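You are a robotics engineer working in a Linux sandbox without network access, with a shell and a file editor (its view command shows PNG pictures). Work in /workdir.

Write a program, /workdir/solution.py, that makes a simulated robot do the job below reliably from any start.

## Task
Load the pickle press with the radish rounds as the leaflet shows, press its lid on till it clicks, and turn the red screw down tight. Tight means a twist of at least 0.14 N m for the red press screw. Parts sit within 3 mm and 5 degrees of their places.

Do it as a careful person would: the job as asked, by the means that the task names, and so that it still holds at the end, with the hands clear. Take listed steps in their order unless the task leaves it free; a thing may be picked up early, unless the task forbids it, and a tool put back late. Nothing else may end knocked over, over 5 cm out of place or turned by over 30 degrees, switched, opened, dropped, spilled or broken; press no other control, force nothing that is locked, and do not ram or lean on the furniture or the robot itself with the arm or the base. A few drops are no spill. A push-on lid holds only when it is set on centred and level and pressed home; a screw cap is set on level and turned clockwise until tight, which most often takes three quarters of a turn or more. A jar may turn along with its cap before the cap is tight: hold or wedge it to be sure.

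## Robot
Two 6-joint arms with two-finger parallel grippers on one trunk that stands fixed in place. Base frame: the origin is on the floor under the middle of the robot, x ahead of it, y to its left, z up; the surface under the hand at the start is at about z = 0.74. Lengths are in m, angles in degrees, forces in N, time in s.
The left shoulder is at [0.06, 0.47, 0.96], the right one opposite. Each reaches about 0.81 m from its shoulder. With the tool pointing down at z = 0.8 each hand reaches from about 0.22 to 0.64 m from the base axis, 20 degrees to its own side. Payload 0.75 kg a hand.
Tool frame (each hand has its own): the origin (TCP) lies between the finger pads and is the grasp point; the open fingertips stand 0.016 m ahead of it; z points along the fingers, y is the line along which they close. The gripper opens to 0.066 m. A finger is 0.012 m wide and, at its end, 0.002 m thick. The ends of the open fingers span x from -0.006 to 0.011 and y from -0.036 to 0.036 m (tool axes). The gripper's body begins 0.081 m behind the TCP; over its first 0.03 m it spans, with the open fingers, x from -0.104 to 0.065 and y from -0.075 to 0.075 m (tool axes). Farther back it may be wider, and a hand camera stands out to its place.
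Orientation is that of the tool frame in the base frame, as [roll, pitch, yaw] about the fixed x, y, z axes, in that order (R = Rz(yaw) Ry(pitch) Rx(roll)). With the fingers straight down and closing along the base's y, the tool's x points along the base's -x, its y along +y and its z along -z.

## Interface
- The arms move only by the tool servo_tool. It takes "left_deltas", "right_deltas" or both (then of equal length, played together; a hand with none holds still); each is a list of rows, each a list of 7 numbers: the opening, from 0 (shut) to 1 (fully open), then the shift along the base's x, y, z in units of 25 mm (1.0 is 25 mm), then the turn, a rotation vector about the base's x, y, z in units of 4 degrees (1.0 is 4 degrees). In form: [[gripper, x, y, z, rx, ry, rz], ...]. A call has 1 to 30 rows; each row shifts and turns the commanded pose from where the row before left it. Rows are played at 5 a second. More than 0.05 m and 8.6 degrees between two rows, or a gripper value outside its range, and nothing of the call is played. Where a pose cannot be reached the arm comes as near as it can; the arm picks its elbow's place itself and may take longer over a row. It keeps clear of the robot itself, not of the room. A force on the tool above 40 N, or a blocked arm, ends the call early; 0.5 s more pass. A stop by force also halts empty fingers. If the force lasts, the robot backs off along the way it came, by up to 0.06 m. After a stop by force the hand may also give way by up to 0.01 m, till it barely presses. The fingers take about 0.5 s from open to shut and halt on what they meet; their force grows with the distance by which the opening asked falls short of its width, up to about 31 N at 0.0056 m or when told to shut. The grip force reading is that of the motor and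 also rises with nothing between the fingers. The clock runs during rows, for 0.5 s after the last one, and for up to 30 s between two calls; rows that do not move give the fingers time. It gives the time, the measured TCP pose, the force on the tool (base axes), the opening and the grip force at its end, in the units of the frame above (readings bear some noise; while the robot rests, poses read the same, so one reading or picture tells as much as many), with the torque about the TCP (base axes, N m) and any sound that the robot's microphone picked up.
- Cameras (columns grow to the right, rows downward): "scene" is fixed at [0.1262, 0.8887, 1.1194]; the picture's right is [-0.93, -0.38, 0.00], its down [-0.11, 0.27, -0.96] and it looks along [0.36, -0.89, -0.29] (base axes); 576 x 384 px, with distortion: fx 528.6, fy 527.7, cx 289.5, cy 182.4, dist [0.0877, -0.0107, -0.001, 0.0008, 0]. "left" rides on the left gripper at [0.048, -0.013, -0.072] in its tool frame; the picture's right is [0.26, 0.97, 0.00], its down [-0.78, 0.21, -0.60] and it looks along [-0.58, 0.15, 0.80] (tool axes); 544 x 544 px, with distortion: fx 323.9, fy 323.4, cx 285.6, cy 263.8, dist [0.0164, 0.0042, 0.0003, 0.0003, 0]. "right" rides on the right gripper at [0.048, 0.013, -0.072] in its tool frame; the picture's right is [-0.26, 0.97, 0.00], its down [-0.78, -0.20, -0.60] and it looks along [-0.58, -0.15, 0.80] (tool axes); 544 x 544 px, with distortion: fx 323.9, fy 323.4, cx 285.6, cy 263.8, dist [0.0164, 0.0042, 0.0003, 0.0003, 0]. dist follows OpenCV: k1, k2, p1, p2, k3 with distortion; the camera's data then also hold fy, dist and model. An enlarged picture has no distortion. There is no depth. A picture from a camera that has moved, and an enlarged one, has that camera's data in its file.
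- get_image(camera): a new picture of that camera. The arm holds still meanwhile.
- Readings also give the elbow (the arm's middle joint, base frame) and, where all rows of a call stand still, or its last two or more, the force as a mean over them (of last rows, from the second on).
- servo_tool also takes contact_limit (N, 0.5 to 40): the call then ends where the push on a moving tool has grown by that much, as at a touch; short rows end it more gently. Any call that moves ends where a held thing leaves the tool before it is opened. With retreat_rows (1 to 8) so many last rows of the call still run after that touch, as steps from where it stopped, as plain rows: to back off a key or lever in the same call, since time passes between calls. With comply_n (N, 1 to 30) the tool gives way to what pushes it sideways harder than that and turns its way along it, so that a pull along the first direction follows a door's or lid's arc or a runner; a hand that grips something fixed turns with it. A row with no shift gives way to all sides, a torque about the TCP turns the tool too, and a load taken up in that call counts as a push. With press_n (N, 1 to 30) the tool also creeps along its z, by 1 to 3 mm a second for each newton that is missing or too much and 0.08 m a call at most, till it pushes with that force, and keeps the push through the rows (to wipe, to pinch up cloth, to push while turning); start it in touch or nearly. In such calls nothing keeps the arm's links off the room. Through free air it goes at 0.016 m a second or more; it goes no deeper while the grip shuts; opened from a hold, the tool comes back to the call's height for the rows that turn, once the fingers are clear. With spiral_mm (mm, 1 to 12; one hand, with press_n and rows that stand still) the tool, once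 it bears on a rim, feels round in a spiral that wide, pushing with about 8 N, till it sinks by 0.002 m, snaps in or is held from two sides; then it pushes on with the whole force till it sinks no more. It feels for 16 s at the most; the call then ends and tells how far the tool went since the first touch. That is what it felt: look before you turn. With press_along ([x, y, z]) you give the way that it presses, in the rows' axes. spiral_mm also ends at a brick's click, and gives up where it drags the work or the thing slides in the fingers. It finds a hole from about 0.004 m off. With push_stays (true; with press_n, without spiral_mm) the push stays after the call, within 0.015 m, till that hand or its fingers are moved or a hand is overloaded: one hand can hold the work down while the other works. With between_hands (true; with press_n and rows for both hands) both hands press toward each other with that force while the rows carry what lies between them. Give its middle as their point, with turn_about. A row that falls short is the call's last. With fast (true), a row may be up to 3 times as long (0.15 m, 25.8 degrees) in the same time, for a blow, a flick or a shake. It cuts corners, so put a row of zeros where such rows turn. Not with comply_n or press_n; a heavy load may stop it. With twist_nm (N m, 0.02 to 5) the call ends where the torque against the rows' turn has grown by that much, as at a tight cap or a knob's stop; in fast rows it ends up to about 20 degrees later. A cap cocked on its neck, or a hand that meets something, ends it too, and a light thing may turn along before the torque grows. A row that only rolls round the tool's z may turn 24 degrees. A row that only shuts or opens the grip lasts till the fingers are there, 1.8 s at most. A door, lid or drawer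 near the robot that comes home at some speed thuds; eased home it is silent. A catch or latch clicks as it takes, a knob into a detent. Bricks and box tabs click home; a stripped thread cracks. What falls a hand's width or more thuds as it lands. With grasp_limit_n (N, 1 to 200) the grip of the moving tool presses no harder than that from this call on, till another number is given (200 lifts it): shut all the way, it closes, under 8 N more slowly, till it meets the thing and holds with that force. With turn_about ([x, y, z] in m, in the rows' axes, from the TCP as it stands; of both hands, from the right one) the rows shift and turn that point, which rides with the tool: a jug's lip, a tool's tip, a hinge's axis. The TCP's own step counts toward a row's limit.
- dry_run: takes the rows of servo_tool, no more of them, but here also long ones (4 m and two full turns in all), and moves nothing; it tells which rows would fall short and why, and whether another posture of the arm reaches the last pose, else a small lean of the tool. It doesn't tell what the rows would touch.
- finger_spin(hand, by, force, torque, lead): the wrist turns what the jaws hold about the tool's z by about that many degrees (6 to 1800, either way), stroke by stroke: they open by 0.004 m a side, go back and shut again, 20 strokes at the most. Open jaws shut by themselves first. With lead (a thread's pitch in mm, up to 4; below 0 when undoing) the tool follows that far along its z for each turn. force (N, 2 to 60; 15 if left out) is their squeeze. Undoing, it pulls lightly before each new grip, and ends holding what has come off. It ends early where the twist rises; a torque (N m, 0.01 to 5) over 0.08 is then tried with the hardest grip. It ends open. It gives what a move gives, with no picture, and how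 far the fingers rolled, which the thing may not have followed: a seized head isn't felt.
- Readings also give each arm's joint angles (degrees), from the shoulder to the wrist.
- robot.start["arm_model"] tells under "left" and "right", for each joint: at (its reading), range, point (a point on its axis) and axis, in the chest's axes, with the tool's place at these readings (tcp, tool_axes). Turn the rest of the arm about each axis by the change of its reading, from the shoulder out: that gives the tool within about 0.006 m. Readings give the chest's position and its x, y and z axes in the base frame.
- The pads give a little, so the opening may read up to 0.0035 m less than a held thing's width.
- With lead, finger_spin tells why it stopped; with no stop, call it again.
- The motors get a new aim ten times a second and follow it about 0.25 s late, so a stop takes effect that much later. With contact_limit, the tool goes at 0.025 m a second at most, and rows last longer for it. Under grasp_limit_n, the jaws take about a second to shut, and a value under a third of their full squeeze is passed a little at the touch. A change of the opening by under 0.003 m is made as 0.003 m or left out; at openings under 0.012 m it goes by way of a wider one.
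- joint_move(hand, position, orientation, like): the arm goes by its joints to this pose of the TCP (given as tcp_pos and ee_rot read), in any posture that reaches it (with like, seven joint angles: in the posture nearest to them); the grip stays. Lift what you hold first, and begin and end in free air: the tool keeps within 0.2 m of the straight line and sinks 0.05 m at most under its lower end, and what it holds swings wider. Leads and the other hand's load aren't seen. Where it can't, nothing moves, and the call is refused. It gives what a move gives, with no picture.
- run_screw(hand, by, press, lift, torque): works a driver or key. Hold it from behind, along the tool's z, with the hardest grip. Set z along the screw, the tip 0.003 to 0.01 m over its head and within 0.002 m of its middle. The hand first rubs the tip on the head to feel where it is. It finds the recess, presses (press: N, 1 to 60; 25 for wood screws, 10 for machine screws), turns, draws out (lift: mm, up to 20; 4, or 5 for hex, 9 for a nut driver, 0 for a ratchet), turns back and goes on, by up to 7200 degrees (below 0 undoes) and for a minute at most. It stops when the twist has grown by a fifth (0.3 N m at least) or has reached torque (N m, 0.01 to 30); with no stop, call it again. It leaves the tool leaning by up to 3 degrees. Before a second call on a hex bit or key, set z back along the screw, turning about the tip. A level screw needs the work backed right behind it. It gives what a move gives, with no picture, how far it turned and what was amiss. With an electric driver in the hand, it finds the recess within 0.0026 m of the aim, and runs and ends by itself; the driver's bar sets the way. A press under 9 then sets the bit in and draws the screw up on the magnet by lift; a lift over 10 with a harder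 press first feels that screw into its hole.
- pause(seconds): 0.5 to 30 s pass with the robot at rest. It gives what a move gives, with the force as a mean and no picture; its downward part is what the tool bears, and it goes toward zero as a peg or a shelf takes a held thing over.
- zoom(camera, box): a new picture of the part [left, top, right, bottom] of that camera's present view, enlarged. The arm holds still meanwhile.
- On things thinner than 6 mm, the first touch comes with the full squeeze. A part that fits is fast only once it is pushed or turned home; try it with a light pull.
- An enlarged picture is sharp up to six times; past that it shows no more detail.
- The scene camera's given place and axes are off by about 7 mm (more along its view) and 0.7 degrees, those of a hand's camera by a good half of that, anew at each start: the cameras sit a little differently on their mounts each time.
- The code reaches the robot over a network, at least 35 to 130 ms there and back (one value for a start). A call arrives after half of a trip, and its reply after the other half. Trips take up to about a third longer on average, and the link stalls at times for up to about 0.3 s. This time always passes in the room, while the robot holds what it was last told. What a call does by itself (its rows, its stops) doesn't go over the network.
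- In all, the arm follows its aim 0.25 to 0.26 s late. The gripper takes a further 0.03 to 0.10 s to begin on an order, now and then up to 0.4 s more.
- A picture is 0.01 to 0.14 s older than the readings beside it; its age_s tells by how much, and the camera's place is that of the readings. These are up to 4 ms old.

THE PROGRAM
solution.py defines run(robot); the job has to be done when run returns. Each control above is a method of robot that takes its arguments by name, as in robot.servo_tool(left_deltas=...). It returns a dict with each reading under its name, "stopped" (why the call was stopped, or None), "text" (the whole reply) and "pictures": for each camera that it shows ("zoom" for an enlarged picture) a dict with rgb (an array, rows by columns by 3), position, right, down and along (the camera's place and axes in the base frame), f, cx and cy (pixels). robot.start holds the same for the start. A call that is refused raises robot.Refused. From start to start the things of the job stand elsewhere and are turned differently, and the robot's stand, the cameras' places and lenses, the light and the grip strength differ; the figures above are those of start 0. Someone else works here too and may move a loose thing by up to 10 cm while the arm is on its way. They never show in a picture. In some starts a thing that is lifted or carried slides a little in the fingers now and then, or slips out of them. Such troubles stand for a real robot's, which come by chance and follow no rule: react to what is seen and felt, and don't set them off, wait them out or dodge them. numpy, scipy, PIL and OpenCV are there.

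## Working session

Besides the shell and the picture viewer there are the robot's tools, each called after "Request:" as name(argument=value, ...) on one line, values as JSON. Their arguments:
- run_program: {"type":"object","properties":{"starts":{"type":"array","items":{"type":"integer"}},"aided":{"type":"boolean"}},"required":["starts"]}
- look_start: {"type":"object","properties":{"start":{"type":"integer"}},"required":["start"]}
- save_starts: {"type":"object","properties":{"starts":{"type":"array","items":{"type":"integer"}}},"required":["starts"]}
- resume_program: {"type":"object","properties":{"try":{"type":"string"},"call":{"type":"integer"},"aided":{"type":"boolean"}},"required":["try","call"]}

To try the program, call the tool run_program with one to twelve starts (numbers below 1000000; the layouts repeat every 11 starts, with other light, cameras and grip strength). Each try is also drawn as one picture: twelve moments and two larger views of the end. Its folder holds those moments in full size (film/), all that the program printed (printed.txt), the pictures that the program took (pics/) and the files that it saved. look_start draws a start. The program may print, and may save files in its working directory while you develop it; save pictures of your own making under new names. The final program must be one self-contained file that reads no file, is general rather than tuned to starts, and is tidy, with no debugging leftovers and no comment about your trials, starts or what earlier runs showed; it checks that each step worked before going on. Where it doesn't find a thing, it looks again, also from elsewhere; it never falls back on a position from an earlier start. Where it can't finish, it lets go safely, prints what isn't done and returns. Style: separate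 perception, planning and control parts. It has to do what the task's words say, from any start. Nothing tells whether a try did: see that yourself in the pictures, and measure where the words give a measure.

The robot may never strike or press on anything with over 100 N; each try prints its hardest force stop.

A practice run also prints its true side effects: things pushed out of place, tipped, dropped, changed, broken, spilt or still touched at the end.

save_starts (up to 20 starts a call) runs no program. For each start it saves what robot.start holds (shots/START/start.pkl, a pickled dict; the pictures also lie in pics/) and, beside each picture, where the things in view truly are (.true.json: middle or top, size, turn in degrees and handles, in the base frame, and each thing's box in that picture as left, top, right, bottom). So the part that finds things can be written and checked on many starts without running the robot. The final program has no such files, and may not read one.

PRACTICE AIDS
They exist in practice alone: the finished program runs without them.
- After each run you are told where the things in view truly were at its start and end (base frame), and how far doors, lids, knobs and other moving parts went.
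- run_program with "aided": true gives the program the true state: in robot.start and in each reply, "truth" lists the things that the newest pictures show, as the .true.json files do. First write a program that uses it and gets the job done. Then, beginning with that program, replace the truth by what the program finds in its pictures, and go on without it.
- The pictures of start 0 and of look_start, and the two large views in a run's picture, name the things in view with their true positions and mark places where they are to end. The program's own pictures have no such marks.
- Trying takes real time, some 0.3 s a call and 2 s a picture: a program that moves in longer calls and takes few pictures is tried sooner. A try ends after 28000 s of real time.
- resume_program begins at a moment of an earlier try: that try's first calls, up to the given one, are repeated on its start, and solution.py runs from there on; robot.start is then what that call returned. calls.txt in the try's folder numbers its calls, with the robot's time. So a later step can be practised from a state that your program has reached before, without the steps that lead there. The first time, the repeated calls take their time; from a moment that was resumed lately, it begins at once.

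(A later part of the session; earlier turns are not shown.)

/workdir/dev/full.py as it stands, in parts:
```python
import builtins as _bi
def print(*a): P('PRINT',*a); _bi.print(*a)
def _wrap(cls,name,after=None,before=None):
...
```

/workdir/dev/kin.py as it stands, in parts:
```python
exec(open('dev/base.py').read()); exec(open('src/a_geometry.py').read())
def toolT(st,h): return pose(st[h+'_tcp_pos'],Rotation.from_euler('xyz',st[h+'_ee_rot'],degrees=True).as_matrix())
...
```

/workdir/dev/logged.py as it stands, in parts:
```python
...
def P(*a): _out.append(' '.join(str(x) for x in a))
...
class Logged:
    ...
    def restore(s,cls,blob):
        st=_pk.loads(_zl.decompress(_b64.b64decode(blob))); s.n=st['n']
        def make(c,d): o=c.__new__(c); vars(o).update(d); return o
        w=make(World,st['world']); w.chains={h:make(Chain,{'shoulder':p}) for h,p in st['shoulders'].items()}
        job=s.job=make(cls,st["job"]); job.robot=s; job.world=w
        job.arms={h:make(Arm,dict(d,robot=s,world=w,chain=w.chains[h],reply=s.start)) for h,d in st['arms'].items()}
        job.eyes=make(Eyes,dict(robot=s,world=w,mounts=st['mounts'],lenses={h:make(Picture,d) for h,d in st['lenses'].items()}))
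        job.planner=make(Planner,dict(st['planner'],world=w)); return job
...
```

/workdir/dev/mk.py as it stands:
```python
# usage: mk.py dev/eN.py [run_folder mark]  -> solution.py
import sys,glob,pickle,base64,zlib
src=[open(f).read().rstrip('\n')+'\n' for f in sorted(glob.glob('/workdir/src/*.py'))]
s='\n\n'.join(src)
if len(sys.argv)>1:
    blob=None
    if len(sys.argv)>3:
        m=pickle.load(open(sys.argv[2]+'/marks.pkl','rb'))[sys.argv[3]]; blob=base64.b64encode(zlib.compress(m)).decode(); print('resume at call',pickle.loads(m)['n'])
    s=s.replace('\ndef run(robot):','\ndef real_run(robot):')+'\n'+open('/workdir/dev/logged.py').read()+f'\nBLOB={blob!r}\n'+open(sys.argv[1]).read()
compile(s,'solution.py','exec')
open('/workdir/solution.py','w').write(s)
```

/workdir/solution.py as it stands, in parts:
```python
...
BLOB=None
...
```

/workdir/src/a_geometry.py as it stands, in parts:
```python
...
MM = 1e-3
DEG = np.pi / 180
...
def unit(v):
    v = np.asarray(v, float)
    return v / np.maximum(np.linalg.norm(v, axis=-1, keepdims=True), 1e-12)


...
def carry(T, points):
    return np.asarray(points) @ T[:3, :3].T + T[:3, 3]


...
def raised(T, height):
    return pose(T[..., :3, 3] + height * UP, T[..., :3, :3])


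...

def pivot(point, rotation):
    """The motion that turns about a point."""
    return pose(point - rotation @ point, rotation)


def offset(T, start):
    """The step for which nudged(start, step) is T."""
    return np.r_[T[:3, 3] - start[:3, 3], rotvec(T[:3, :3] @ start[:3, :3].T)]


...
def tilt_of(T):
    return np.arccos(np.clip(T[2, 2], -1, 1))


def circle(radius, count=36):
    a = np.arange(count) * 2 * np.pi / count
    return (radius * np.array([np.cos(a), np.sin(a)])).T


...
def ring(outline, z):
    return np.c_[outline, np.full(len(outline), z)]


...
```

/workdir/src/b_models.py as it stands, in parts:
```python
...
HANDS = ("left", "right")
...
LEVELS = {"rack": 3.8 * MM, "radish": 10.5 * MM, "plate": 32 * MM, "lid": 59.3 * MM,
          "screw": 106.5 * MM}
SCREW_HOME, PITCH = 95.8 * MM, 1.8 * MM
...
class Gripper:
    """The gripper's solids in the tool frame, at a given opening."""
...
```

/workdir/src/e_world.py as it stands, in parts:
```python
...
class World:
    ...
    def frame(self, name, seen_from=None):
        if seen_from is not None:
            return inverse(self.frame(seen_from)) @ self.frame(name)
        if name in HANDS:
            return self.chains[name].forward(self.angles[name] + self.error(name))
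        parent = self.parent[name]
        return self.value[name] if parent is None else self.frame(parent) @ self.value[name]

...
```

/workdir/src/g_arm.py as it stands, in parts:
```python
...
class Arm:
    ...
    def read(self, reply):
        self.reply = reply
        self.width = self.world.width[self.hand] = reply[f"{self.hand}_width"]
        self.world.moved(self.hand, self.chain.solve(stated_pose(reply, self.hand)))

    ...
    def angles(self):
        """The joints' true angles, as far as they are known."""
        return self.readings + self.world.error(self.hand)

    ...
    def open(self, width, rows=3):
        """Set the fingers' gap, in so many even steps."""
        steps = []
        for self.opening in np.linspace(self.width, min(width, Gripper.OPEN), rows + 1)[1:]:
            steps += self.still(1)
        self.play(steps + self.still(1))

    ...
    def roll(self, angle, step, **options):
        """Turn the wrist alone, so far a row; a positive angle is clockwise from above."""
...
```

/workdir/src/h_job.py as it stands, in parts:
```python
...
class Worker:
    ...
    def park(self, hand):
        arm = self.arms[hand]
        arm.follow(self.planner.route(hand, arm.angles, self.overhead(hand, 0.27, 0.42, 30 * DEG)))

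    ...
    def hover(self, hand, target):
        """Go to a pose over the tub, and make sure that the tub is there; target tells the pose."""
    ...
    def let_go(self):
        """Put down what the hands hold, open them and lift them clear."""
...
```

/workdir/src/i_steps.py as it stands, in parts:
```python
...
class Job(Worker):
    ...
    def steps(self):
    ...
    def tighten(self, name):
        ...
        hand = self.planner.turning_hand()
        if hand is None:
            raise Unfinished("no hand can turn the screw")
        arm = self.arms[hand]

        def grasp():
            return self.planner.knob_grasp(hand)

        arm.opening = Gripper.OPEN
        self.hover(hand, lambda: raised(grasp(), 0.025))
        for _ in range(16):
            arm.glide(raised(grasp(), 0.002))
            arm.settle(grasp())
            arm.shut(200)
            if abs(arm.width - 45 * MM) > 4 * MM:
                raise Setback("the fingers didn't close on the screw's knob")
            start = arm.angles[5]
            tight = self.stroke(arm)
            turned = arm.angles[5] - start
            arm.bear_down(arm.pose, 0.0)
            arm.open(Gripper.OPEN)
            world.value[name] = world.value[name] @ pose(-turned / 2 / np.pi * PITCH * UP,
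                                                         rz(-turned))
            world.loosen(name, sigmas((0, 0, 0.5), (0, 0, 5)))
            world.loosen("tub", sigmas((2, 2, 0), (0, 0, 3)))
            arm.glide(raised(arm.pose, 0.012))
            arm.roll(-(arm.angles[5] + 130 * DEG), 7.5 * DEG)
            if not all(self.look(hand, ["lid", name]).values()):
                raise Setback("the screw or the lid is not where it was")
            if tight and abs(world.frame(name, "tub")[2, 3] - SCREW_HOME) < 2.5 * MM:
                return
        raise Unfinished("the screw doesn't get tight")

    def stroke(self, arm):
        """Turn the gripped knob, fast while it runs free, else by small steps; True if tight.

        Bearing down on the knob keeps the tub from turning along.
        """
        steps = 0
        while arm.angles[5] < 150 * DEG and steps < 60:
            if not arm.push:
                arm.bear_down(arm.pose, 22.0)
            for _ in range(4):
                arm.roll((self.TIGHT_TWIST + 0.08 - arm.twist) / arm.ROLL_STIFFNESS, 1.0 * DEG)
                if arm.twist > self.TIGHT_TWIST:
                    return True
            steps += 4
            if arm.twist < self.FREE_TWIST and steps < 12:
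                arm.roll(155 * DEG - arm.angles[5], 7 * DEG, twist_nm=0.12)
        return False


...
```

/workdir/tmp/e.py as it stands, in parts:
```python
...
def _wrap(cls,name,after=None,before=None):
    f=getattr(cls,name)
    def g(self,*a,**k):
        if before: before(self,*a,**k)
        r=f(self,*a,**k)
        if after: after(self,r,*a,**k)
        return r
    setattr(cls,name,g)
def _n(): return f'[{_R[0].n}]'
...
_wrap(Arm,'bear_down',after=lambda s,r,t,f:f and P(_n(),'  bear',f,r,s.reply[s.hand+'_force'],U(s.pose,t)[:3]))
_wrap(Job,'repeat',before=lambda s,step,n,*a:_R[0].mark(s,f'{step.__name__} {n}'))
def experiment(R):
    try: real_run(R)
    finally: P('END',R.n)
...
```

```bash
cd /workdir && python3 - <<'EOF'
p='src/a_geometry.py'; s=open(p).read()
a=s.index('def pivot'); b=s.index('def offset'); open(p,'w').write(s[:a]+s[b:])
p='dev/full.py'; s=open(p).read()
s=s.replace("_wrap(Job,'repeat'","_wrap(Job,'stroke',after=lambda s,r,arm:P(_n(),'  stroke',r,round(arm.angles[5]/DEG),arm.twist))\n_wrap(Arm,'roll',after=lambda s,r,a,st,**k:st<2*DEG and P('      step %.1f %.2f'%(s.angles[5]/DEG,s.twist)))\n_wrap(Job,'misplaced',after=lambda s,r,n,q:P(_n(),'  misplaced %.1f'%(r/MM)))\n_wrap(Job,'repeat'")
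s=s.replace("def experiment(R):","""_st={}
def _rel(s,hand,name,grip,parent):
    if 'radish' in name and parent: w=s.world; _st[name]=(w.frame(name,'tub'),w.frame(hand,'tub'),hand)
def _ins(s,r,hand,names):
    n=names[0]
    if n in _st:
        T,H,hand=_st.pop(n); F=s.world.frame(n,'tub'); rack=s.world.frame('rack','tub')[:2,3]; q=np.sign(F[:2,3])*0.028+rack/2
        lean=tilt_of(T); d=unit(T[:2,2]); u=unit(H[:2,1]); u*=np.sign(u@d); v=unit(H[:2,0]-u*(u@H[:2,0])); mid=carry(T,[0,0,0.012])
        low=carry(T,ring(circle(19.2),0)*MM)[:,2].min()-LEVELS['radish']
        P('RAD',hand,' '.join('%.1f'%x for x in [lean/DEG,np.arcsin(d@v)/DEG,np.arcsin(H[:2,2]@v)/DEG,low/MM,*[a@b/MM for a in(mid[:2]-q,F[:2,3]-q) for b in(u,v)],np.sign(v@q),np.linalg.norm(rack)/MM]),r[n])
_wrap(Worker,'release',before=_rel); _wrap(Worker,'inspect',after=_ins)
def resume(R,first):
    job=R.restore(Job,BLOB); steps=job.steps()[first:]
    try:
        for t,f in steps: f()
    finally: P('END',R.n)
    job.let_go()
    for h in HANDS: job.park(h)
def experiment(R):""")
open(p,'w').write(s)
EOF
cat > dev/res.sh <<'EOF'
#!/bin/bash
# usage: res.sh run_folder mark first_step_index
cd /workdir; (cat dev/full.py; echo "experiment=lambda R:resume(R,$3)") > tmp/e.py; python3 dev/mk.py tmp/e.py "$1" "$2"
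EOF
chmod +x dev/res.sh; dev/res.sh runs/027_start0 'tighten screw' 8
```

```text
resume at call 413
```

Request:
resume_program(try="027_start0", call=413)

```text
start 0: the program ran to its end; ended at 1159 s after 149 calls; force stops 0; side effects: none; picture: runs/029_start0/film.png
truly, at the start (base frame, m): pickle press tub middle [0.442, 0.082, 0.773], turned -90.0 degrees; drain rack middle [0.31, 0.095, 0.753], turned -88.0 degrees; pressure plate middle [0.314, 0.222, 0.751], turned -88.0 degrees; radish round middle [0.35, -0.068, 0.755], turned -105.0 degrees; radish round middle [0.576, 0.023, 0.751], turned 79.0 degrees; radish round middle [0.408, -0.05, 0.759], turned -90.0 degrees; radish round middle [0.58, -0.048, 0.751], turned 79.0 degrees; pickle press lid middle [0.455, 0.261, 0.757], turned -86.0 degrees; red press screw middle [0.598, 0.239, 0.761], turned 84.0 degrees; steel tea infuser middle [0.283, -0.13, 0.762], turned -90.0 degrees; tea ball middle [0.353, -0.13, 0.751], turned -90.0 degrees; radish dish middle [0.395, -0.025, 0.744], turned -90.0 degrees; blue guest cup middle [0.423, -0.13, 0.773], turned -90.0 degrees; wooden saucer middle [0.523, -0.13, 0.746], turned -90.0 degrees; screw holder middle [0.565, 0.17, 0.755], turned -90.0 degrees; pink napkin middle [0.367, -0.33, 0.746], its own corners [[0.253, -0.239, 0.744], [0.266, -0.483, 0.753], [0.369, -0.256, 0.745], [0.502, -0.224, 0.744]], 66% lying open
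truly, at the end (base frame, m): pickle press tub middle [0.435, 0.094, 0.773], turned -94.0 degrees; drain rack middle [0.435, 0.093, 0.756], turned -94.0 degrees; pressure plate middle [0.435, 0.093, 0.783], turned -95.0 degrees; radish round middle [0.465, 0.118, 0.761], turned -84.0 degrees; radish round middle [0.407, 0.068, 0.761], turned -66.0 degrees; radish round middle [0.409, 0.123, 0.761], turned -19.0 degrees; pickle press lid middle [0.435, 0.094, 0.816], turned 176.0 degrees; red press screw middle [0.435, 0.094, 0.823], turned -18.0 degrees; pink napkin middle [0.367, -0.33, 0.746], its own corners [[0.253, -0.239, 0.744], [0.266, -0.483, 0.753], [0.369, -0.256, 0.745], [0.502, -0.224, 0.744]], 66% lying open; steel tea infuser middle [0.283, -0.13, 0.762], turned -90.0 degrees; tea ball middle [0.353, -0.13, 0.751], turned -90.0 degrees; blue guest cup middle [0.423, -0.13, 0.773], turned -90.0 degrees
```

```bash
cd /workdir && grep -v "sees.*True" runs/029_start0/out.txt | cut -c1-190 | awk '/step/{printf "%s/%s ",$2,$3; next}{print}'
```

```text
MARK tighten screw call 413
[426]   bear 22.0 None [-4.6, 3.5, 21.5] [ 0.6 -0.1 -0.6]
-132.2/0.09 -130.6/0.13 -128.6/0.10 -127.2/0.12 [432]   roll 282 155 None 0.16 [4.9, -5.8, 21.3] z 107.6 tub [442.2  93.2  -0.5]
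[432]   stroke False 155 0.16
[443]   bear 22.0 None [-2.1, 1.4, 21.2] [ 0.3  0.1 -0.4]
-142.9/0.13 -141.4/0.16 -139.8/0.13 -138.2/0.16 [449]   roll 293 155 None 0.14 [-1.2, -0.6, 19.4] z 106.2 tub [442.1  93.3  -0.7]
[449]   stroke False 155 0.14
[458]   bear 22.0 None [1.3, -1.7, 22.5] [ 0.4  0.4 -0.3]
-143.4/0.11 -141.4/0.16 -139.8/0.14 -138.2/0.17 [464]   roll 293 155 None 0.12 [0.4, -1.8, 19.5] z 104.7 tub [440.4  94.   -1.1]
[464]   stroke False 155 0.12
[473]   bear 22.0 None [-4.6, 4.3, 21.1] [ 0.2  0.4 -0.5]
-143.8/0.13 -142.1/0.13 -140.3/0.18 -139.1/0.12 [479]   roll 294 155 None 0.17 [1.0, -2.4, 20.6] z 103.2 tub [439.7  94.1  -1.1]
[479]   stroke False 155 0.17
[489]   bear 22.0 None [-3.0, 0.8, 20.4] [ 0.1 -0.  -0.6]
-142.6/0.10 -140.8/0.17 -139.0/0.14 -137.4/0.12 [495]   roll 292 155 None 0.17 [3.5, -5.5, 20.6] z 101.6 tub [437.9  96.   -1.8]
[495]   stroke False 155 0.17
[506]   bear 22.0 None [-3.1, 3.8, 24.2] [ 0.4  0.1 -0.5]
-144.3/0.14 -142.6/0.11 -140.7/0.15 -139.4/0.15 [512]   roll 294 155 None 0.14 [3.8, -4.0, 23.2] z 100.1 tub [437.7  96.8  -2.1]
[512]   stroke False 155 0.14
[531]   bear 22.0 None [2.5, -2.3, 21.4] [ 0.4  0.2 -0.4]
-143.3/0.12 -141.6/0.14 -139.9/0.15 -138.5/0.16 [537]   roll 294 155 None 0.17 [-3.8, 2.8, 19.3] z 98.6 tub [436.2  96.9  -1.9]
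[537]   stroke False 155 0.17
[546]   bear 22.0 None [4.4, -4.6, 22.6] [ 0.4  0.2 -0.4]
-142.9/0.12 -141.2/0.13 -139.8/0.11 -137.8/0.14   [551] servo_tool {'stopped': 'stopped in row 13 (left hand): the torque grew by the amount asked; the commanded pose is now the measured one', 'stopped in row 13 (left hand)': 'the torque 
[551]   roll 293 -57 stopped in row 13 (left hand): the torque grew by the amount asked; the commanded pose is now the measured one -0.38 [-2.6, 3.2, 0.1] z 97.1 tub [436.8  97.5  -1.9]
[552]   bear 22.0 None [1.8, -1.5, 25.0] [ 0.5 -0.  -0.4]
-56.8/0.69 [553]   stroke True -57 0.69
END 558
[558] LET_GO
```

```bash
cd /workdir && python3 - <<'EOF'
def sub(p,a,b):
    s=open(p).read(); assert s.count(a)==1,(p,a,s.count(a)); open(p,'w').write(s.replace(a,b))
p='src/i_steps.py'
sub(p,"tight = self.stroke(arm)","tight = self.stroke(arm, (7 if to_go() > 3.5 * MM else 2.5) * DEG)")
sub(p,'''        arm.opening = Gripper.OPEN
        self.hover(hand, lambda: raised(grasp(), 0.025))''','''        def to_go():
            return world.frame(name, "tub")[2, 3] - SCREW_HOME

        arm.opening = Gripper.OPEN
        self.hover(hand, lambda: raised(grasp(), 0.025))''')
sub(p,'abs(world.frame(name, "tub")[2, 3] - SCREW_HOME) < 2.5 * MM','to_go() < 2.5 * MM')
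sub(p,'''    def stroke(self, arm):
        """Turn the gripped knob, fast while it runs free, else by small steps; True if tight.
''','''    def stroke(self, arm, pace):
        """Turn the gripped knob, at that pace while it runs free, else by steps; True if tight.
''')
sub(p,'''                arm.roll((self.TIGHT_TWIST + 0.08 - arm.twist) / arm.ROLL_STIFFNESS, 1.0 * DEG)
''','''                arm.roll(min(self.TIGHT_TWIST + 0.07 - arm.twist, 0.35) / arm.ROLL_STIFFNESS, DEG)
''')
sub(p,"arm.angles[5], 7 * DEG, twist_nm=0.12)","arm.angles[5], pace, twist_nm=0.1)")
sub(p,'''            if arm.twist < self.FREE_TWIST and steps < 12:''','''            if arm.twist < self.FREE_TWIST and steps < 16:''')
sub('dev/full.py',"after=lambda s,r,arm:P(_n(),'  stroke'","after=lambda s,r,arm,pace:P(_n(),'  stroke'")
sub('dev/full.py',"def print(*a): P('PRINT',*a); _bi.print(*a)","def print(*a): P('PRINT',*a); _bi.print(str(a[0])[:60])")
EOF
cat > dev/show.sh <<'EOF'
#!/bin/bash
grep -v "sees\|follows True\|rests True\|  bear\|  took" /workdir/runs/$1/out.txt | cut -c1-${2:-150} | awk '/  step/{printf "%s/%s ",$2,$3; next}{print}'
EOF
chmod +x dev/show.sh; python3 dev/mk.py dev/full.py
```

```text
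(no output)
```

Request:
run_program(starts=[110,111,112,113,114,115,116,117,118,119,120])

```text
start 110: the program ran to its end; ended at 1017 s after 477 calls; force stops 0; side effects: none; picture: runs/030_start110/film.png
truly, at the start (base frame, m): pickle press tub middle [0.442, 0.082, 0.773], turned -90.0 degrees; drain rack middle [0.31, 0.095, 0.753], turned -88.0 degrees; pressure plate middle [0.314, 0.222, 0.751], turned -88.0 degrees; radish round middle [0.35, -0.068, 0.755], turned -105.0 degrees; radish round middle [0.576, 0.023, 0.751], turned 79.0 degrees; radish round middle [0.408, -0.05, 0.759], turned -90.0 degrees; radish round middle [0.58, -0.048, 0.751], turned 79.0 degrees; pickle press lid middle [0.455, 0.261, 0.757], turned -86.0 degrees; red press screw middle [0.598, 0.239, 0.761], turned 84.0 degrees; steel tea infuser middle [0.283, -0.13, 0.762], turned -90.0 degrees; radish dish middle [0.395, -0.025, 0.744], turned -90.0 degrees; tea ball middle [0.353, -0.13, 0.751], turned -90.0 degrees; blue guest cup middle [0.423, -0.13, 0.773], turned -90.0 degrees; wooden saucer middle [0.523, -0.13, 0.746], turned -90.0 degrees; pink napkin middle [0.367, -0.33, 0.746], its own corners [[0.253, -0.239, 0.744], [0.266, -0.483, 0.753], [0.369, -0.256, 0.745], [0.502, -0.224, 0.744]], 66% lying open; blue cup lid middle [0.62, -0.16, 0.755], turned -90.0 degrees
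truly, at the end (base frame, m): pickle press tub middle [0.425, 0.088, 0.773], turned -96.0 degrees; drain rack middle [0.426, 0.087, 0.756], turned -96.0 degrees; pressure plate middle [0.426, 0.087, 0.783], turned -97.0 degrees; radish round middle [0.459, 0.111, 0.761], turned 142.0 degrees; radish round middle [0.402, 0.117, 0.761], turned -14.0 degrees; pickle press lid middle [0.425, 0.088, 0.816], turned -97.0 degrees; red press screw middle [0.425, 0.088, 0.823], turned -21.0 degrees; pink napkin middle [0.367, -0.33, 0.746], its own corners [[0.253, -0.239, 0.744], [0.266, -0.483, 0.753], [0.369, -0.256, 0.745], [0.502, -0.224, 0.744]], 66% lying open; steel tea infuser middle [0.283, -0.13, 0.762], turned -90.0 degrees; tea ball middle [0.353, -0.13, 0.751], turned -90.0 degrees; blue guest cup middle [0.423, -0.13, 0.773], turned -90.0 degrees
the rack is not where it was; trying again
the screw or the lid is not where it was; trying again
The press is loaded, its lid has clicked and the screw is ti

start 111: the program ran to its end; ended at 237 s after 102 calls; force stops 0; side effects: none; picture: runs/030_start111/film.png
truly, at the start (base frame, m): pickle press tub middle [0.446, -0.045, 0.773], turned -94.0 degrees; drain rack middle [0.291, -0.037, 0.753], turned -94.0 degrees; pressure plate middle [0.29, 0.115, 0.751], turned -91.0 degrees; radish round middle [0.269, -0.178, 0.757], turned -29.0 degrees; radish round middle [0.377, -0.164, 0.759], turned -92.0 degrees; radish round middle [0.479, -0.181, 0.759], turned 114.0 degrees; radish round middle [0.56, -0.192, 0.755], turned -51.0 degrees; pickle press lid middle [0.45, 0.114, 0.757], turned -79.0 degrees; red press screw middle [0.609, -0.101, 0.761], turned 30.0 degrees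; steel tea infuser middle [0.283, -0.28, 0.762], turned -90.0 degrees; blue guest cup middle [0.423, -0.28, 0.773], turned -90.0 degrees; tea ball middle [0.353, -0.28, 0.751], turned -90.0 degrees; radish dish middle [0.412, -0.165, 0.744], turned -92.0 degrees; wooden saucer middle [0.523, -0.28, 0.746], turned -90.0 degrees; screw holder middle [0.565, 0.02, 0.755], turned -90.0 degrees; pink napkin middle [0.367, -0.48, 0.746], its own corners [[0.253, -0.389, 0.744], [0.267, -0.633, 0.753], [0.369, -0.406, 0.745], [0.502, -0.374, 0.744]], 66% lying open
truly, at the end (base frame, m): pickle press tub middle [0.444, -0.044, 0.773], turned -93.0 degrees; drain rack middle [0.444, -0.043, 0.756], turned -93.0 degrees; pressure plate middle [0.29, 0.115, 0.751], turned -91.0 degrees; radish round middle [0.269, -0.178, 0.757], turned -29.0 degrees; radish round middle [0.416, -0.055, 0.766], turned -160.0 degrees; radish round middle [0.479, -0.181, 0.759], turned 114.0 degrees; radish round middle [0.56, -0.192, 0.755], turned -51.0 degrees; pickle press lid middle [0.45, 0.114, 0.757], turned -79.0 degrees; red press screw middle [0.609, -0.101, 0.761], turned 30.0 degrees; steel tea infuser middle [0.283, -0.28, 0.762], turned -90.0 degrees; pink napkin middle [0.367, -0.48, 0.746], its own corners [[0.253, -0.389, 0.744], [0.267, -0.633, 0.753], [0.369, -0.406, 0.745], [0.502, -0.374, 0.744]], 66% lying open; tea ball middle [0.353, -0.28, 0.751], turned -90.0 degrees; blue guest cup middle [0.423, -0.28, 0.773], turned -90.0 degrees; wooden saucer middle [0.523, -0.28, 0.746], turned -90.0 degrees; radish dish middle [0.412, -0.165, 0.744], turned -92.0 degrees
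the right arm was stopped: stopped in row 30 (right hand): t
the radish 2 slipped out of the fingers; trying again
Stopped: can't find the radish 2. Not done: lay the radish r

start 112: the program ran to its end; ended at 1029 s after 458 calls; force stops 0; side effects: none; picture: runs/030_start112/film.png
truly, at the start (base frame, m): pickle press tub middle [0.454, -0.045, 0.773], turned -84.0 degrees; drain rack middle [0.29, -0.053, 0.753], turned -90.0 degrees; pressure plate middle [0.303, 0.091, 0.751], turned 165.0 degrees; radish round middle [0.288, -0.162, 0.759], turned -91.0 degrees; radish round middle [0.358, -0.181, 0.759], turned -21.0 degrees; radish round middle [0.426, -0.164, 0.759], turned -91.0 degrees; radish round middle [0.606, -0.183, 0.751], turned 175.0 degrees; pickle press lid middle [0.458, 0.105, 0.757], turned -96.0 degrees; red press screw middle [0.611, -0.1, 0.761], turned -22.0 degrees; blue guest cup middle [0.423, -0.28, 0.773], turned -90.0 degrees; steel tea infuser middle [0.283, -0.28, 0.762], turned -90.0 degrees; tea ball middle [0.353, -0.28, 0.751], turned -90.0 degrees; radish dish middle [0.392, -0.164, 0.744], turned -91.0 degrees; wooden saucer middle [0.523, -0.28, 0.746], turned -90.0 degrees; pink napkin middle [0.367, -0.48, 0.746], its own corners [[0.253, -0.389, 0.744], [0.267, -0.633, 0.753], [0.369, -0.406, 0.745], [0.502, -0.374, 0.744]], 66% lying open; blue cup lid middle [0.62, -0.31, 0.755], turned -90.0 degrees
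truly, at the end (base frame, m): pickle press tub middle [0.457, -0.052, 0.773], turned -86.0 degrees; drain rack middle [0.458, -0.052, 0.756], turned -86.0 degrees; pressure plate middle [0.458, -0.053, 0.783], turned 94.0 degrees; radish round middle [0.431, -0.08, 0.761], turned 170.0 degrees; radish round middle [0.486, -0.076, 0.761], turned 75.0 degrees; pickle press lid middle [0.457, -0.052, 0.816], turned -176.0 degrees; red press screw middle [0.457, -0.052, 0.823], turned 50.0 degrees; steel tea infuser middle [0.283, -0.28, 0.762], turned -90.0 degrees; pink napkin middle [0.367, -0.48, 0.746], its own corners [[0.253, -0.389, 0.744], [0.267, -0.633, 0.753], [0.369, -0.406, 0.745], [0.502, -0.374, 0.744]], 66% lying open; tea ball middle [0.353, -0.28, 0.751], turned -90.0 degrees; blue guest cup middle [0.423, -0.28, 0.773], turned -90.0 degrees; radish dish middle [0.392, -0.164, 0.744], turned -91.0 degrees; wooden saucer middle [0.523, -0.28, 0.746], turned -90.0 degrees; blue cup lid middle [0.62, -0.31, 0.755], turned -90.0 degrees
the right arm was stopped: stopped in row 6 (right hand): th
the radish 1 slipped out of the fingers; trying again
The press is loaded, its lid has clicked and the screw is ti

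start 113: the program ran to its end; ended at 967 s after 431 calls; force stops 0; side effects: none; picture: runs/030_start113/film.png
truly, at the start (base frame, m): pickle press tub middle [0.449, 0.043, 0.773], turned -88.0 degrees; drain rack middle [0.298, 0.035, 0.753], turned -81.0 degrees; pressure plate middle [0.304, 0.199, 0.751], turned 167.0 degrees; radish round middle [0.273, -0.114, 0.757], turned 139.0 degrees; radish round middle [0.367, -0.078, 0.759], turned -88.0 degrees; radish round middle [0.529, -0.056, 0.759], turned 107.0 degrees; radish round middle [0.608, 0.203, 0.751], turned -8.0 degrees; pickle press lid middle [0.453, 0.193, 0.757], turned -90.0 degrees; red press screw middle [0.638, 0.069, 0.761], turned -177.0 degrees; radish dish middle [0.401, -0.077, 0.744], turned -88.0 degrees; steel tea infuser middle [0.283, -0.18, 0.762], turned -90.0 degrees; blue guest cup middle [0.423, -0.18, 0.773], turned -90.0 degrees; tea ball middle [0.353, -0.18, 0.751], turned -90.0 degrees; wooden saucer middle [0.523, -0.18, 0.746], turned -90.0 degrees; screw holder middle [0.565, 0.12, 0.755], turned -90.0 degrees; blue cup lid middle [0.62, -0.21, 0.755], turned -90.0 degrees
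truly, at the end (base frame, m): pickle press tub middle [0.448, 0.053, 0.773], turned -91.0 degrees; drain rack middle [0.447, 0.052, 0.756], turned -91.0 degrees; pressure plate middle [0.448, 0.053, 0.783], turned 89.0 degrees; radish round middle [0.416, 0.027, 0.761], turned 52.0 degrees; radish round middle [0.418, 0.081, 0.761], turned -165.0 degrees; radish round middle [0.474, 0.081, 0.761], turned 39.0 degrees; pickle press lid middle [0.448, 0.053, 0.816], turned -91.0 degrees; red press screw middle [0.448, 0.053, 0.823], turned 44.0 degrees; pink napkin middle [0.367, -0.38, 0.746], its own corners [[0.253, -0.289, 0.744], [0.266, -0.533, 0.753], [0.369, -0.306, 0.745], [0.502, -0.274, 0.744]], 66% lying open; steel tea infuser middle [0.283, -0.18, 0.762], turned -90.0 degrees; tea ball middle [0.353, -0.18, 0.751], turned -90.0 degrees; blue guest cup middle [0.423, -0.18, 0.773], turned -90.0 degrees; wooden saucer middle [0.523, -0.18, 0.746], turned -90.0 degrees; radish dish middle [0.401, -0.077, 0.744], turned -88.0 degrees
the screw is not where it was; trying again
The press is loaded, its lid has clicked and the screw is ti

start 114: the program ran to its end; ended at 958 s after 448 calls; force stops 0; side effects: none; picture: runs/030_start114/film.png
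truly, at the start (base frame, m): pickle press tub middle [0.453, -0.055, 0.773], turned -90.0 degrees; drain rack middle [0.314, -0.051, 0.753], turned -95.0 degrees; pressure plate middle [0.401, 0.082, 0.751], turned -3.0 degrees; radish round middle [0.281, -0.158, 0.759], turned -94.0 degrees; radish round middle [0.35, -0.162, 0.759], turned -94.0 degrees; radish round middle [0.465, -0.189, 0.759], turned -97.0 degrees; radish round middle [0.613, -0.119, 0.751], turned 125.0 degrees; pickle press lid middle [0.593, 0.125, 0.757], turned 176.0 degrees; red press screw middle [0.622, -0.21, 0.761], turned -108.0 degrees; steel tea infuser middle [0.283, -0.28, 0.762], turned -90.0 degrees; blue guest cup middle [0.423, -0.28, 0.773], turned -90.0 degrees; tea ball middle [0.353, -0.28, 0.751], turned -90.0 degrees; radish dish middle [0.384, -0.164, 0.744], turned -94.0 degrees; wooden saucer middle [0.523, -0.28, 0.746], turned -90.0 degrees; screw holder middle [0.565, 0.02, 0.755], turned -90.0 degrees; pink napkin middle [0.367, -0.48, 0.746], its own corners [[0.253, -0.389, 0.744], [0.267, -0.633, 0.753], [0.369, -0.406, 0.745], [0.502, -0.374, 0.744]], 66% lying open
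truly, at the end (base frame, m): pickle press tub middle [0.454, -0.052, 0.773], turned -91.0 degrees; drain rack middle [0.454, -0.051, 0.756], turned -91.0 degrees; pressure plate middle [0.453, -0.052, 0.783], turned -1.0 degrees; radish round middle [0.426, -0.023, 0.761], turned -93.0 degrees; radish round middle [0.426, -0.079, 0.761], turned 159.0 degrees; radish round middle [0.482, -0.081, 0.761], turned 43.0 degrees; pickle press lid middle [0.454, -0.052, 0.816], turned 179.0 degrees; red press screw middle [0.454, -0.052, 0.823], turned 44.0 degrees; steel tea infuser middle [0.283, -0.28, 0.762], turned -90.0 degrees; pink napkin middle [0.367, -0.48, 0.746], its own corners [[0.253, -0.389, 0.744], [0.267, -0.633, 0.753], [0.369, -0.406, 0.745], [0.502, -0.374, 0.744]], 66% lying open; tea ball middle [0.353, -0.28, 0.751], turned -90.0 degrees; blue guest cup middle [0.423, -0.28, 0.773], turned -90.0 degrees; radish dish middle [0.384, -0.164, 0.744], turned -94.0 degrees; wooden saucer middle [0.523, -0.28, 0.746], turned -90.0 degrees; blue cup lid middle [0.62, -0.31, 0.755], turned -90.0 degrees
the rack is not where it was; trying again
The press is loaded, its lid has clicked and the screw is ti

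start 115: the program ran to its end; ended at 542 s after 263 calls; force stops 0; side effects: none; picture: runs/030_start115/film.png
truly, at the start (base frame, m): pickle press tub middle [0.453, -0.055, 0.773], turned -90.0 degrees; drain rack middle [0.312, -0.057, 0.753], turned -80.0 degrees; pressure plate middle [0.297, 0.082, 0.751], turned -99.0 degrees; radish round middle [0.317, -0.179, 0.759], turned 179.0 degrees; radish round middle [0.383, -0.182, 0.759], turned -9.0 degrees; radish round middle [0.56, -0.09, 0.751], turned 122.0 degrees; radish round middle [0.582, -0.16, 0.751], turned 82.0 degrees; pickle press lid middle [0.442, 0.088, 0.757], turned -92.0 degrees; red press screw middle [0.558, -0.029, 0.761], turned -121.0 degrees; blue guest cup middle [0.423, -0.28, 0.773], turned -90.0 degrees; tea ball middle [0.353, -0.28, 0.751], turned -90.0 degrees; steel tea infuser middle [0.283, -0.28, 0.762], turned -90.0 degrees; radish dish middle [0.378, -0.178, 0.744], turned -84.0 degrees; wooden saucer middle [0.523, -0.28, 0.746], turned -90.0 degrees; screw holder middle [0.565, 0.02, 0.755], turned -90.0 degrees; pink napkin middle [0.367, -0.48, 0.746], its own corners [[0.253, -0.389, 0.744], [0.266, -0.633, 0.753], [0.369, -0.406, 0.745], [0.502, -0.374, 0.744]], 66% lying open
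truly, at the end (base frame, m): pickle press tub middle [0.451, -0.058, 0.773], turned -90.0 degrees; drain rack middle [0.452, -0.058, 0.756], turned -90.0 degrees; pressure plate middle [0.452, -0.057, 0.783], turned -180.0 degrees; radish round middle [0.48, -0.032, 0.761], turned 68.0 degrees; radish round middle [0.425, -0.03, 0.761], turned -63.0 degrees; radish round middle [0.481, -0.087, 0.761], turned 119.0 degrees; radish round middle [0.423, -0.087, 0.761], turned 17.0 degrees; pickle press lid middle [0.451, -0.058, 0.816], turned -180.0 degrees; red press screw middle [0.558, -0.029, 0.761], turned -121.0 degrees; steel tea infuser middle [0.283, -0.28, 0.762], turned -90.0 degrees; pink napkin middle [0.367, -0.48, 0.746], its own corners [[0.253, -0.389, 0.744], [0.266, -0.633, 0.753], [0.369, -0.406, 0.745], [0.502, -0.374, 0.744]], 66% lying open; tea ball middle [0.353, -0.28, 0.751], turned -90.0 degrees; blue guest cup middle [0.423, -0.28, 0.773], turned -90.0 degrees; radish dish middle [0.378, -0.178, 0.744], turned -84.0 degrees; wooden saucer middle [0.523, -0.28, 0.746], turned -90.0 degrees
the radish 2 slipped out of the fingers; trying again
Stopped: no hand can bring the screw to its place. Not done:

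start 116: the program ran to its end; ended at 963 s after 424 calls; force stops 0; side effects: none; picture: runs/030_start116/film.png
truly, at the start (base frame, m): pickle press tub middle [0.44, -0.047, 0.773], turned -91.0 degrees; drain rack middle [0.29, -0.04, 0.753], turned -90.0 degrees; pressure plate middle [0.313, 0.108, 0.751], turned -88.0 degrees; radish round middle [0.3, -0.215, 0.758], turned -3.0 degrees; radish round middle [0.354, -0.146, 0.757], turned 3.0 degrees; radish round middle [0.614, -0.055, 0.751], turned 176.0 degrees; radish round middle [0.606, -0.171, 0.751], turned -25.0 degrees; pickle press lid middle [0.453, 0.112, 0.757], turned -87.0 degrees; red press screw middle [0.423, -0.169, 0.769], turned -101.0 degrees; blue guest cup middle [0.423, -0.28, 0.773], turned -90.0 degrees; tea ball middle [0.353, -0.28, 0.751], turned -90.0 degrees; wooden saucer middle [0.523, -0.28, 0.746], turned -90.0 degrees; steel tea infuser middle [0.283, -0.28, 0.762], turned -90.0 degrees; radish dish middle [0.39, -0.177, 0.744], turned -86.0 degrees; pink napkin middle [0.367, -0.48, 0.746], its own corners [[0.253, -0.389, 0.744], [0.266, -0.633, 0.753], [0.369, -0.406, 0.745], [0.502, -0.374, 0.744]], 66% lying open; blue cup lid middle [0.62, -0.31, 0.755], turned -90.0 degrees
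truly, at the end (base frame, m): pickle press tub middle [0.432, -0.046, 0.773], turned -93.0 degrees; drain rack middle [0.432, -0.047, 0.756], turned -93.0 degrees; pressure plate middle [0.433, -0.047, 0.783], turned 177.0 degrees; radish round middle [0.406, -0.021, 0.761], turned -115.0 degrees; radish round middle [0.461, -0.024, 0.761], turned -73.0 degrees; pickle press lid middle [0.432, -0.046, 0.816], turned 177.0 degrees; red press screw middle [0.432, -0.046, 0.823], turned 178.0 degrees; steel tea infuser middle [0.283, -0.28, 0.762], turned -90.0 degrees; pink napkin middle [0.367, -0.48, 0.746], its own corners [[0.253, -0.389, 0.744], [0.266, -0.633, 0.753], [0.369, -0.406, 0.745], [0.502, -0.374, 0.744]], 66% lying open; blue guest cup middle [0.423, -0.28, 0.773], turned -90.0 degrees; radish dish middle [0.39, -0.177, 0.744], turned -86.0 degrees; wooden saucer middle [0.523, -0.28, 0.746], turned -90.0 degrees; blue cup lid middle [0.62, -0.31, 0.755], turned -90.0 degrees
The press is loaded, its lid has clicked and the screw is ti

start 117: the program ran to its end; ended at 431 s after 200 calls; force stops 0; side effects: none; picture: runs/030_start117/film.png
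truly, at the start (base frame, m): pickle press tub middle [0.49, -0.1, 0.773], turned -6.0 degrees; drain rack middle [0.349, -0.101, 0.753], turned 11.0 degrees; pressure plate middle [0.37, 0.044, 0.751], turned -92.0 degrees; radish round middle [0.352, -0.22, 0.759], turned -94.0 degrees; radish round middle [0.421, -0.225, 0.759], turned -94.0 degrees; radish round middle [0.676, -0.217, 0.751], turned 157.0 degrees; radish round middle [0.558, -0.22, 0.759], turned -1.0 degrees; pickle press lid middle [0.5, 0.053, 0.757], turned -89.0 degrees; red press screw middle [0.645, -0.137, 0.761], turned -4.0 degrees; steel tea infuser middle [0.333, -0.33, 0.762], turned -90.0 degrees; tea ball middle [0.403, -0.33, 0.751], turned -90.0 degrees; blue guest cup middle [0.473, -0.33, 0.773], turned -90.0 degrees; radish dish middle [0.455, -0.228, 0.744], turned -94.0 degrees; screw holder middle [0.615, -0.03, 0.755], turned -90.0 degrees; wooden saucer middle [0.573, -0.33, 0.746], turned -90.0 degrees; pink napkin middle [0.417, -0.53, 0.746], its own corners [[0.303, -0.439, 0.744], [0.316, -0.683, 0.753], [0.419, -0.456, 0.745], [0.552, -0.424, 0.744]], 66% lying open
truly, at the end (base frame, m): pickle press tub middle [0.487, -0.104, 0.773], turned -6.0 degrees; drain rack middle [0.488, -0.103, 0.756], turned -6.0 degrees; pressure plate middle [0.489, -0.103, 0.783], turned 174.0 degrees; radish round middle [0.511, -0.135, 0.761], turned -9.0 degrees; radish round middle [0.463, -0.073, 0.761], turned -147.0 degrees; radish round middle [0.457, -0.13, 0.761], turned 82.0 degrees; pickle press lid middle [0.487, -0.104, 0.816], turned -5.0 degrees; red press screw middle [0.678, -0.058, 0.755], turned -5.0 degrees; steel tea infuser middle [0.333, -0.33,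 0.762], turned -90.0 degrees; tea ball middle [0.403, -0.33, 0.751], turned -90.0 degrees; pink napkin middle [0.417, -0.53, 0.746], its own corners [[0.303, -0.439, 0.744], [0.316, -0.683, 0.753], [0.419, -0.456, 0.745], [0.552, -0.424, 0.744]], 66% lying open; blue guest cup middle [0.473, -0.33, 0.773], turned -90.0 degrees; radish dish middle [0.455, -0.228, 0.744], turned -94.0 degrees; wooden saucer middle [0.573, -0.33, 0.746], turned -90.0 degrees
the screw is not where it was; trying again
Stopped: no hand can bring the screw to its place. Not done:

start 118: the program ran to its end; ended at 1011 s after 454 calls; force stops 0; side effects: none; picture: runs/030_start118/film.png
truly, at the start (base frame, m): pickle press tub middle [0.461, 0.049, 0.773], turned -90.0 degrees; drain rack middle [0.295, 0.044, 0.753], turned -83.0 degrees; pressure plate middle [0.313, 0.212, 0.751], turned -91.0 degrees; radish round middle [0.288, -0.072, 0.759], turned 30.0 degrees; radish round middle [0.462, -0.094, 0.759], turned 118.0 degrees; radish round middle [0.631, 0.167, 0.751], turned 95.0 degrees; radish round middle [0.551, -0.089, 0.759], turned -164.0 degrees; pickle press lid middle [0.445, 0.214, 0.757], turned -92.0 degrees; red press screw middle [0.634, 0.083, 0.761], turned -145.0 degrees; steel tea infuser middle [0.283, -0.18, 0.762], turned -90.0 degrees; tea ball middle [0.353, -0.18, 0.751], turned -90.0 degrees; blue guest cup middle [0.423, -0.18, 0.773], turned -90.0 degrees; radish dish middle [0.423, -0.072, 0.744], turned -95.0 degrees; screw holder middle [0.565, 0.12, 0.755], turned -90.0 degrees; wooden saucer middle [0.523, -0.18, 0.746], turned -90.0 degrees; pink napkin middle [0.367, -0.38, 0.746], its own corners [[0.253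, -0.289, 0.744], [0.266, -0.533, 0.753], [0.369, -0.306, 0.745], [0.502, -0.274, 0.744]], 66% lying open
truly, at the end (base frame, m): pickle press tub middle [0.465, 0.054, 0.773], turned -94.0 degrees; drain rack middle [0.466, 0.053, 0.756], turned -94.0 degrees; pressure plate middle [0.466, 0.054, 0.783], turned -4.0 degrees; radish round middle [0.439, 0.083, 0.761], turned 23.0 degrees; radish round middle [0.496, 0.079, 0.761], turned 122.0 degrees; pickle press lid middle [0.465, 0.054, 0.816], turned -94.0 degrees; red press screw middle [0.465, 0.054, 0.823], turned 116.0 degrees; pink napkin middle [0.367, -0.38, 0.746], its own corners [[0.253, -0.289, 0.744], [0.266, -0.533, 0.753], [0.369, -0.306, 0.745], [0.502, -0.274, 0.744]], 66% lying open; steel tea infuser middle [0.283, -0.18, 0.762], turned -90.0 degrees; tea ball middle [0.353, -0.18, 0.751], turned -90.0 degrees; blue guest cup middle [0.423, -0.18, 0.773], turned -90.0 degrees; wooden saucer middle [0.523, -0.18, 0.746], turned -90.0 degrees
the right arm was stopped: stopped in row 12 (right hand): t
the radish 2 slipped out of the fingers; trying again
the radish 2 slipped out of the fingers; trying again
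The press is loaded, its lid has clicked and the screw is ti

start 119: the program did not end by itself; ended at 346 s after 180 calls; force stops 0; side effects: none; picture: runs/030_start119/film.png
truly, at the start (base frame, m): pickle press tub middle [0.454, 0.149, 0.773], turned -90.0 degrees; drain rack middle [0.305, 0.178, 0.753], turned -85.0 degrees; pressure plate middle [0.294, 0.315, 0.751], turned -96.0 degrees; radish round middle [0.308, 0.049, 0.759], turned 173.0 degrees; radish round middle [0.382, -0.003, 0.756], turned 103.0 degrees; radish round middle [0.626, 0.146, 0.751], turned -80.0 degrees; radish round middle [0.602, 0.052, 0.751], turned -97.0 degrees; pickle press lid middle [0.448, 0.297, 0.757], turned -94.0 degrees; red press screw middle [0.506, 0.034, 0.769], turned 161.0 degrees; steel tea infuser middle [0.283, -0.08, 0.762], turned -90.0 degrees; tea ball middle [0.353, -0.08, 0.751], turned -90.0 degrees; blue guest cup middle [0.423, -0.08, 0.773], turned -90.0 degrees; radish dish middle [0.401, 0.032, 0.744], turned -92.0 degrees; wooden saucer middle [0.523, -0.08, 0.746], turned -90.0 degrees; pink napkin middle [0.367, -0.28, 0.746], its own corners [[0.253, -0.189, 0.744], [0.266, -0.433, 0.753], [0.369, -0.206, 0.745], [0.502, -0.174, 0.744]], 66% lying open; blue cup lid middle [0.62, -0.11, 0.755], turned -90.0 degrees
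truly, at the end (base frame, m): pickle press tub middle [0.453, 0.152, 0.773], turned -90.0 degrees; drain rack middle [0.454, 0.152, 0.756], turned -90.0 degrees; pressure plate middle [0.294, 0.315, 0.751], turned -96.0 degrees; radish round middle [0.308, 0.049, 0.759], turned 173.0 degrees; radish round middle [0.481, 0.125, 0.761], turned 155.0 degrees; radish round middle [0.426, 0.126, 0.761], turned -171.0 degrees; radish round middle [0.48, 0.182, 0.761], turned -13.0 degrees; pickle press lid middle [0.448, 0.297, 0.757], turned -94.0 degrees; red press screw middle [0.506, 0.034, 0.769], turned 161.0 degrees; radish dish middle [0.401, 0.032, 0.744], turned -92.0 degrees; screw holder middle [0.565, 0.22, 0.755], turned -90.0 degrees; blue guest cup middle [0.423, -0.08, 0.773], turned -90.0 degrees; tea ball middle [0.353, -0.08, 0.751], turned -90.0 degrees; wooden saucer middle [0.523, -0.08, 0.746], turned -90.0 degrees; steel tea infuser middle [0.283, -0.08, 0.762], turned -90.0 degrees; pink napkin middle [0.367, -0.28, 0.746], its own corners [[0.253, -0.189, 0.744], [0.266, -0.433, 0.753], [0.369, -0.206, 0.745], [0.502, -0.174, 0.744]], 66% lying open

start 120: the program did not end by itself; ended at 375 s after 182 calls; force stops 0; side effects: none; picture: runs/030_start120/film.png
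truly, at the start (base frame, m): pickle press tub middle [0.453, 0.095, 0.773], turned -90.0 degrees; drain rack middle [0.303, 0.104, 0.753], turned -92.0 degrees; pressure plate middle [0.285, 0.246, 0.751], turned 162.0 degrees; radish round middle [0.287, -0.057, 0.758], turned 60.0 degrees; radish round middle [0.361, -0.025, 0.759], turned -90.0 degrees; radish round middle [0.614, 0.081, 0.751], turned -164.0 degrees; radish round middle [0.545, -0.036, 0.755], turned 153.0 degrees; pickle press lid middle [0.454, 0.246, 0.757], turned -85.0 degrees; red press screw middle [0.595, 0.273, 0.761], turned 59.0 degrees; steel tea infuser middle [0.283, -0.13, 0.762], turned -90.0 degrees; tea ball middle [0.353, -0.13, 0.751], turned -90.0 degrees; blue guest cup middle [0.423, -0.13, 0.773], turned -90.0 degrees; radish dish middle [0.395, -0.025, 0.744], turned -90.0 degrees; wooden saucer middle [0.523, -0.13, 0.746], turned -90.0 degrees; pink napkin middle [0.367, -0.33, 0.746], its own corners [[0.253, -0.239, 0.744], [0.266, -0.483, 0.753], [0.369, -0.256, 0.745], [0.502, -0.224, 0.744]], 66% lying open; blue cup lid middle [0.62, -0.16, 0.755], turned -90.0 degrees
truly, at the end (base frame, m): pickle press tub middle [0.451, 0.096, 0.773], turned -90.0 degrees; drain rack middle [0.451, 0.095, 0.756], turned -90.0 degrees; pressure plate middle [0.285, 0.246, 0.751], turned 162.0 degrees; radish round middle [0.48, 0.067, 0.761], turned 116.0 degrees; radish round middle [0.36, -0.025, 0.759], turned -90.0 degrees; radish round middle [0.48, 0.122, 0.761], turned -126.0 degrees; radish round middle [0.421, 0.069, 0.761], turned 154.0 degrees; pickle press lid middle [0.454, 0.246, 0.757], turned -85.0 degrees; red press screw middle [0.595, 0.273, 0.761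], turned 59.0 degrees; radish dish middle [0.395, -0.025, 0.744], turned -90.0 degrees; screw holder middle [0.565, 0.17, 0.755], turned -90.0 degrees; blue guest cup middle [0.423, -0.13, 0.773], turned -90.0 degrees; tea ball middle [0.353, -0.13, 0.751], turned -90.0 degrees; wooden saucer middle [0.523, -0.13, 0.746], turned -90.0 degrees; steel tea infuser middle [0.283, -0.13, 0.762], turned -90.0 degrees; pink napkin middle [0.367, -0.33, 0.746], its own corners [[0.253, -0.239, 0.744], [0.266, -0.483, 0.753], [0.369, -0.256, 0.745], [0.502, -0.224, 0.744]], 66% lying open
the radish 3 is not where it was; trying again
```

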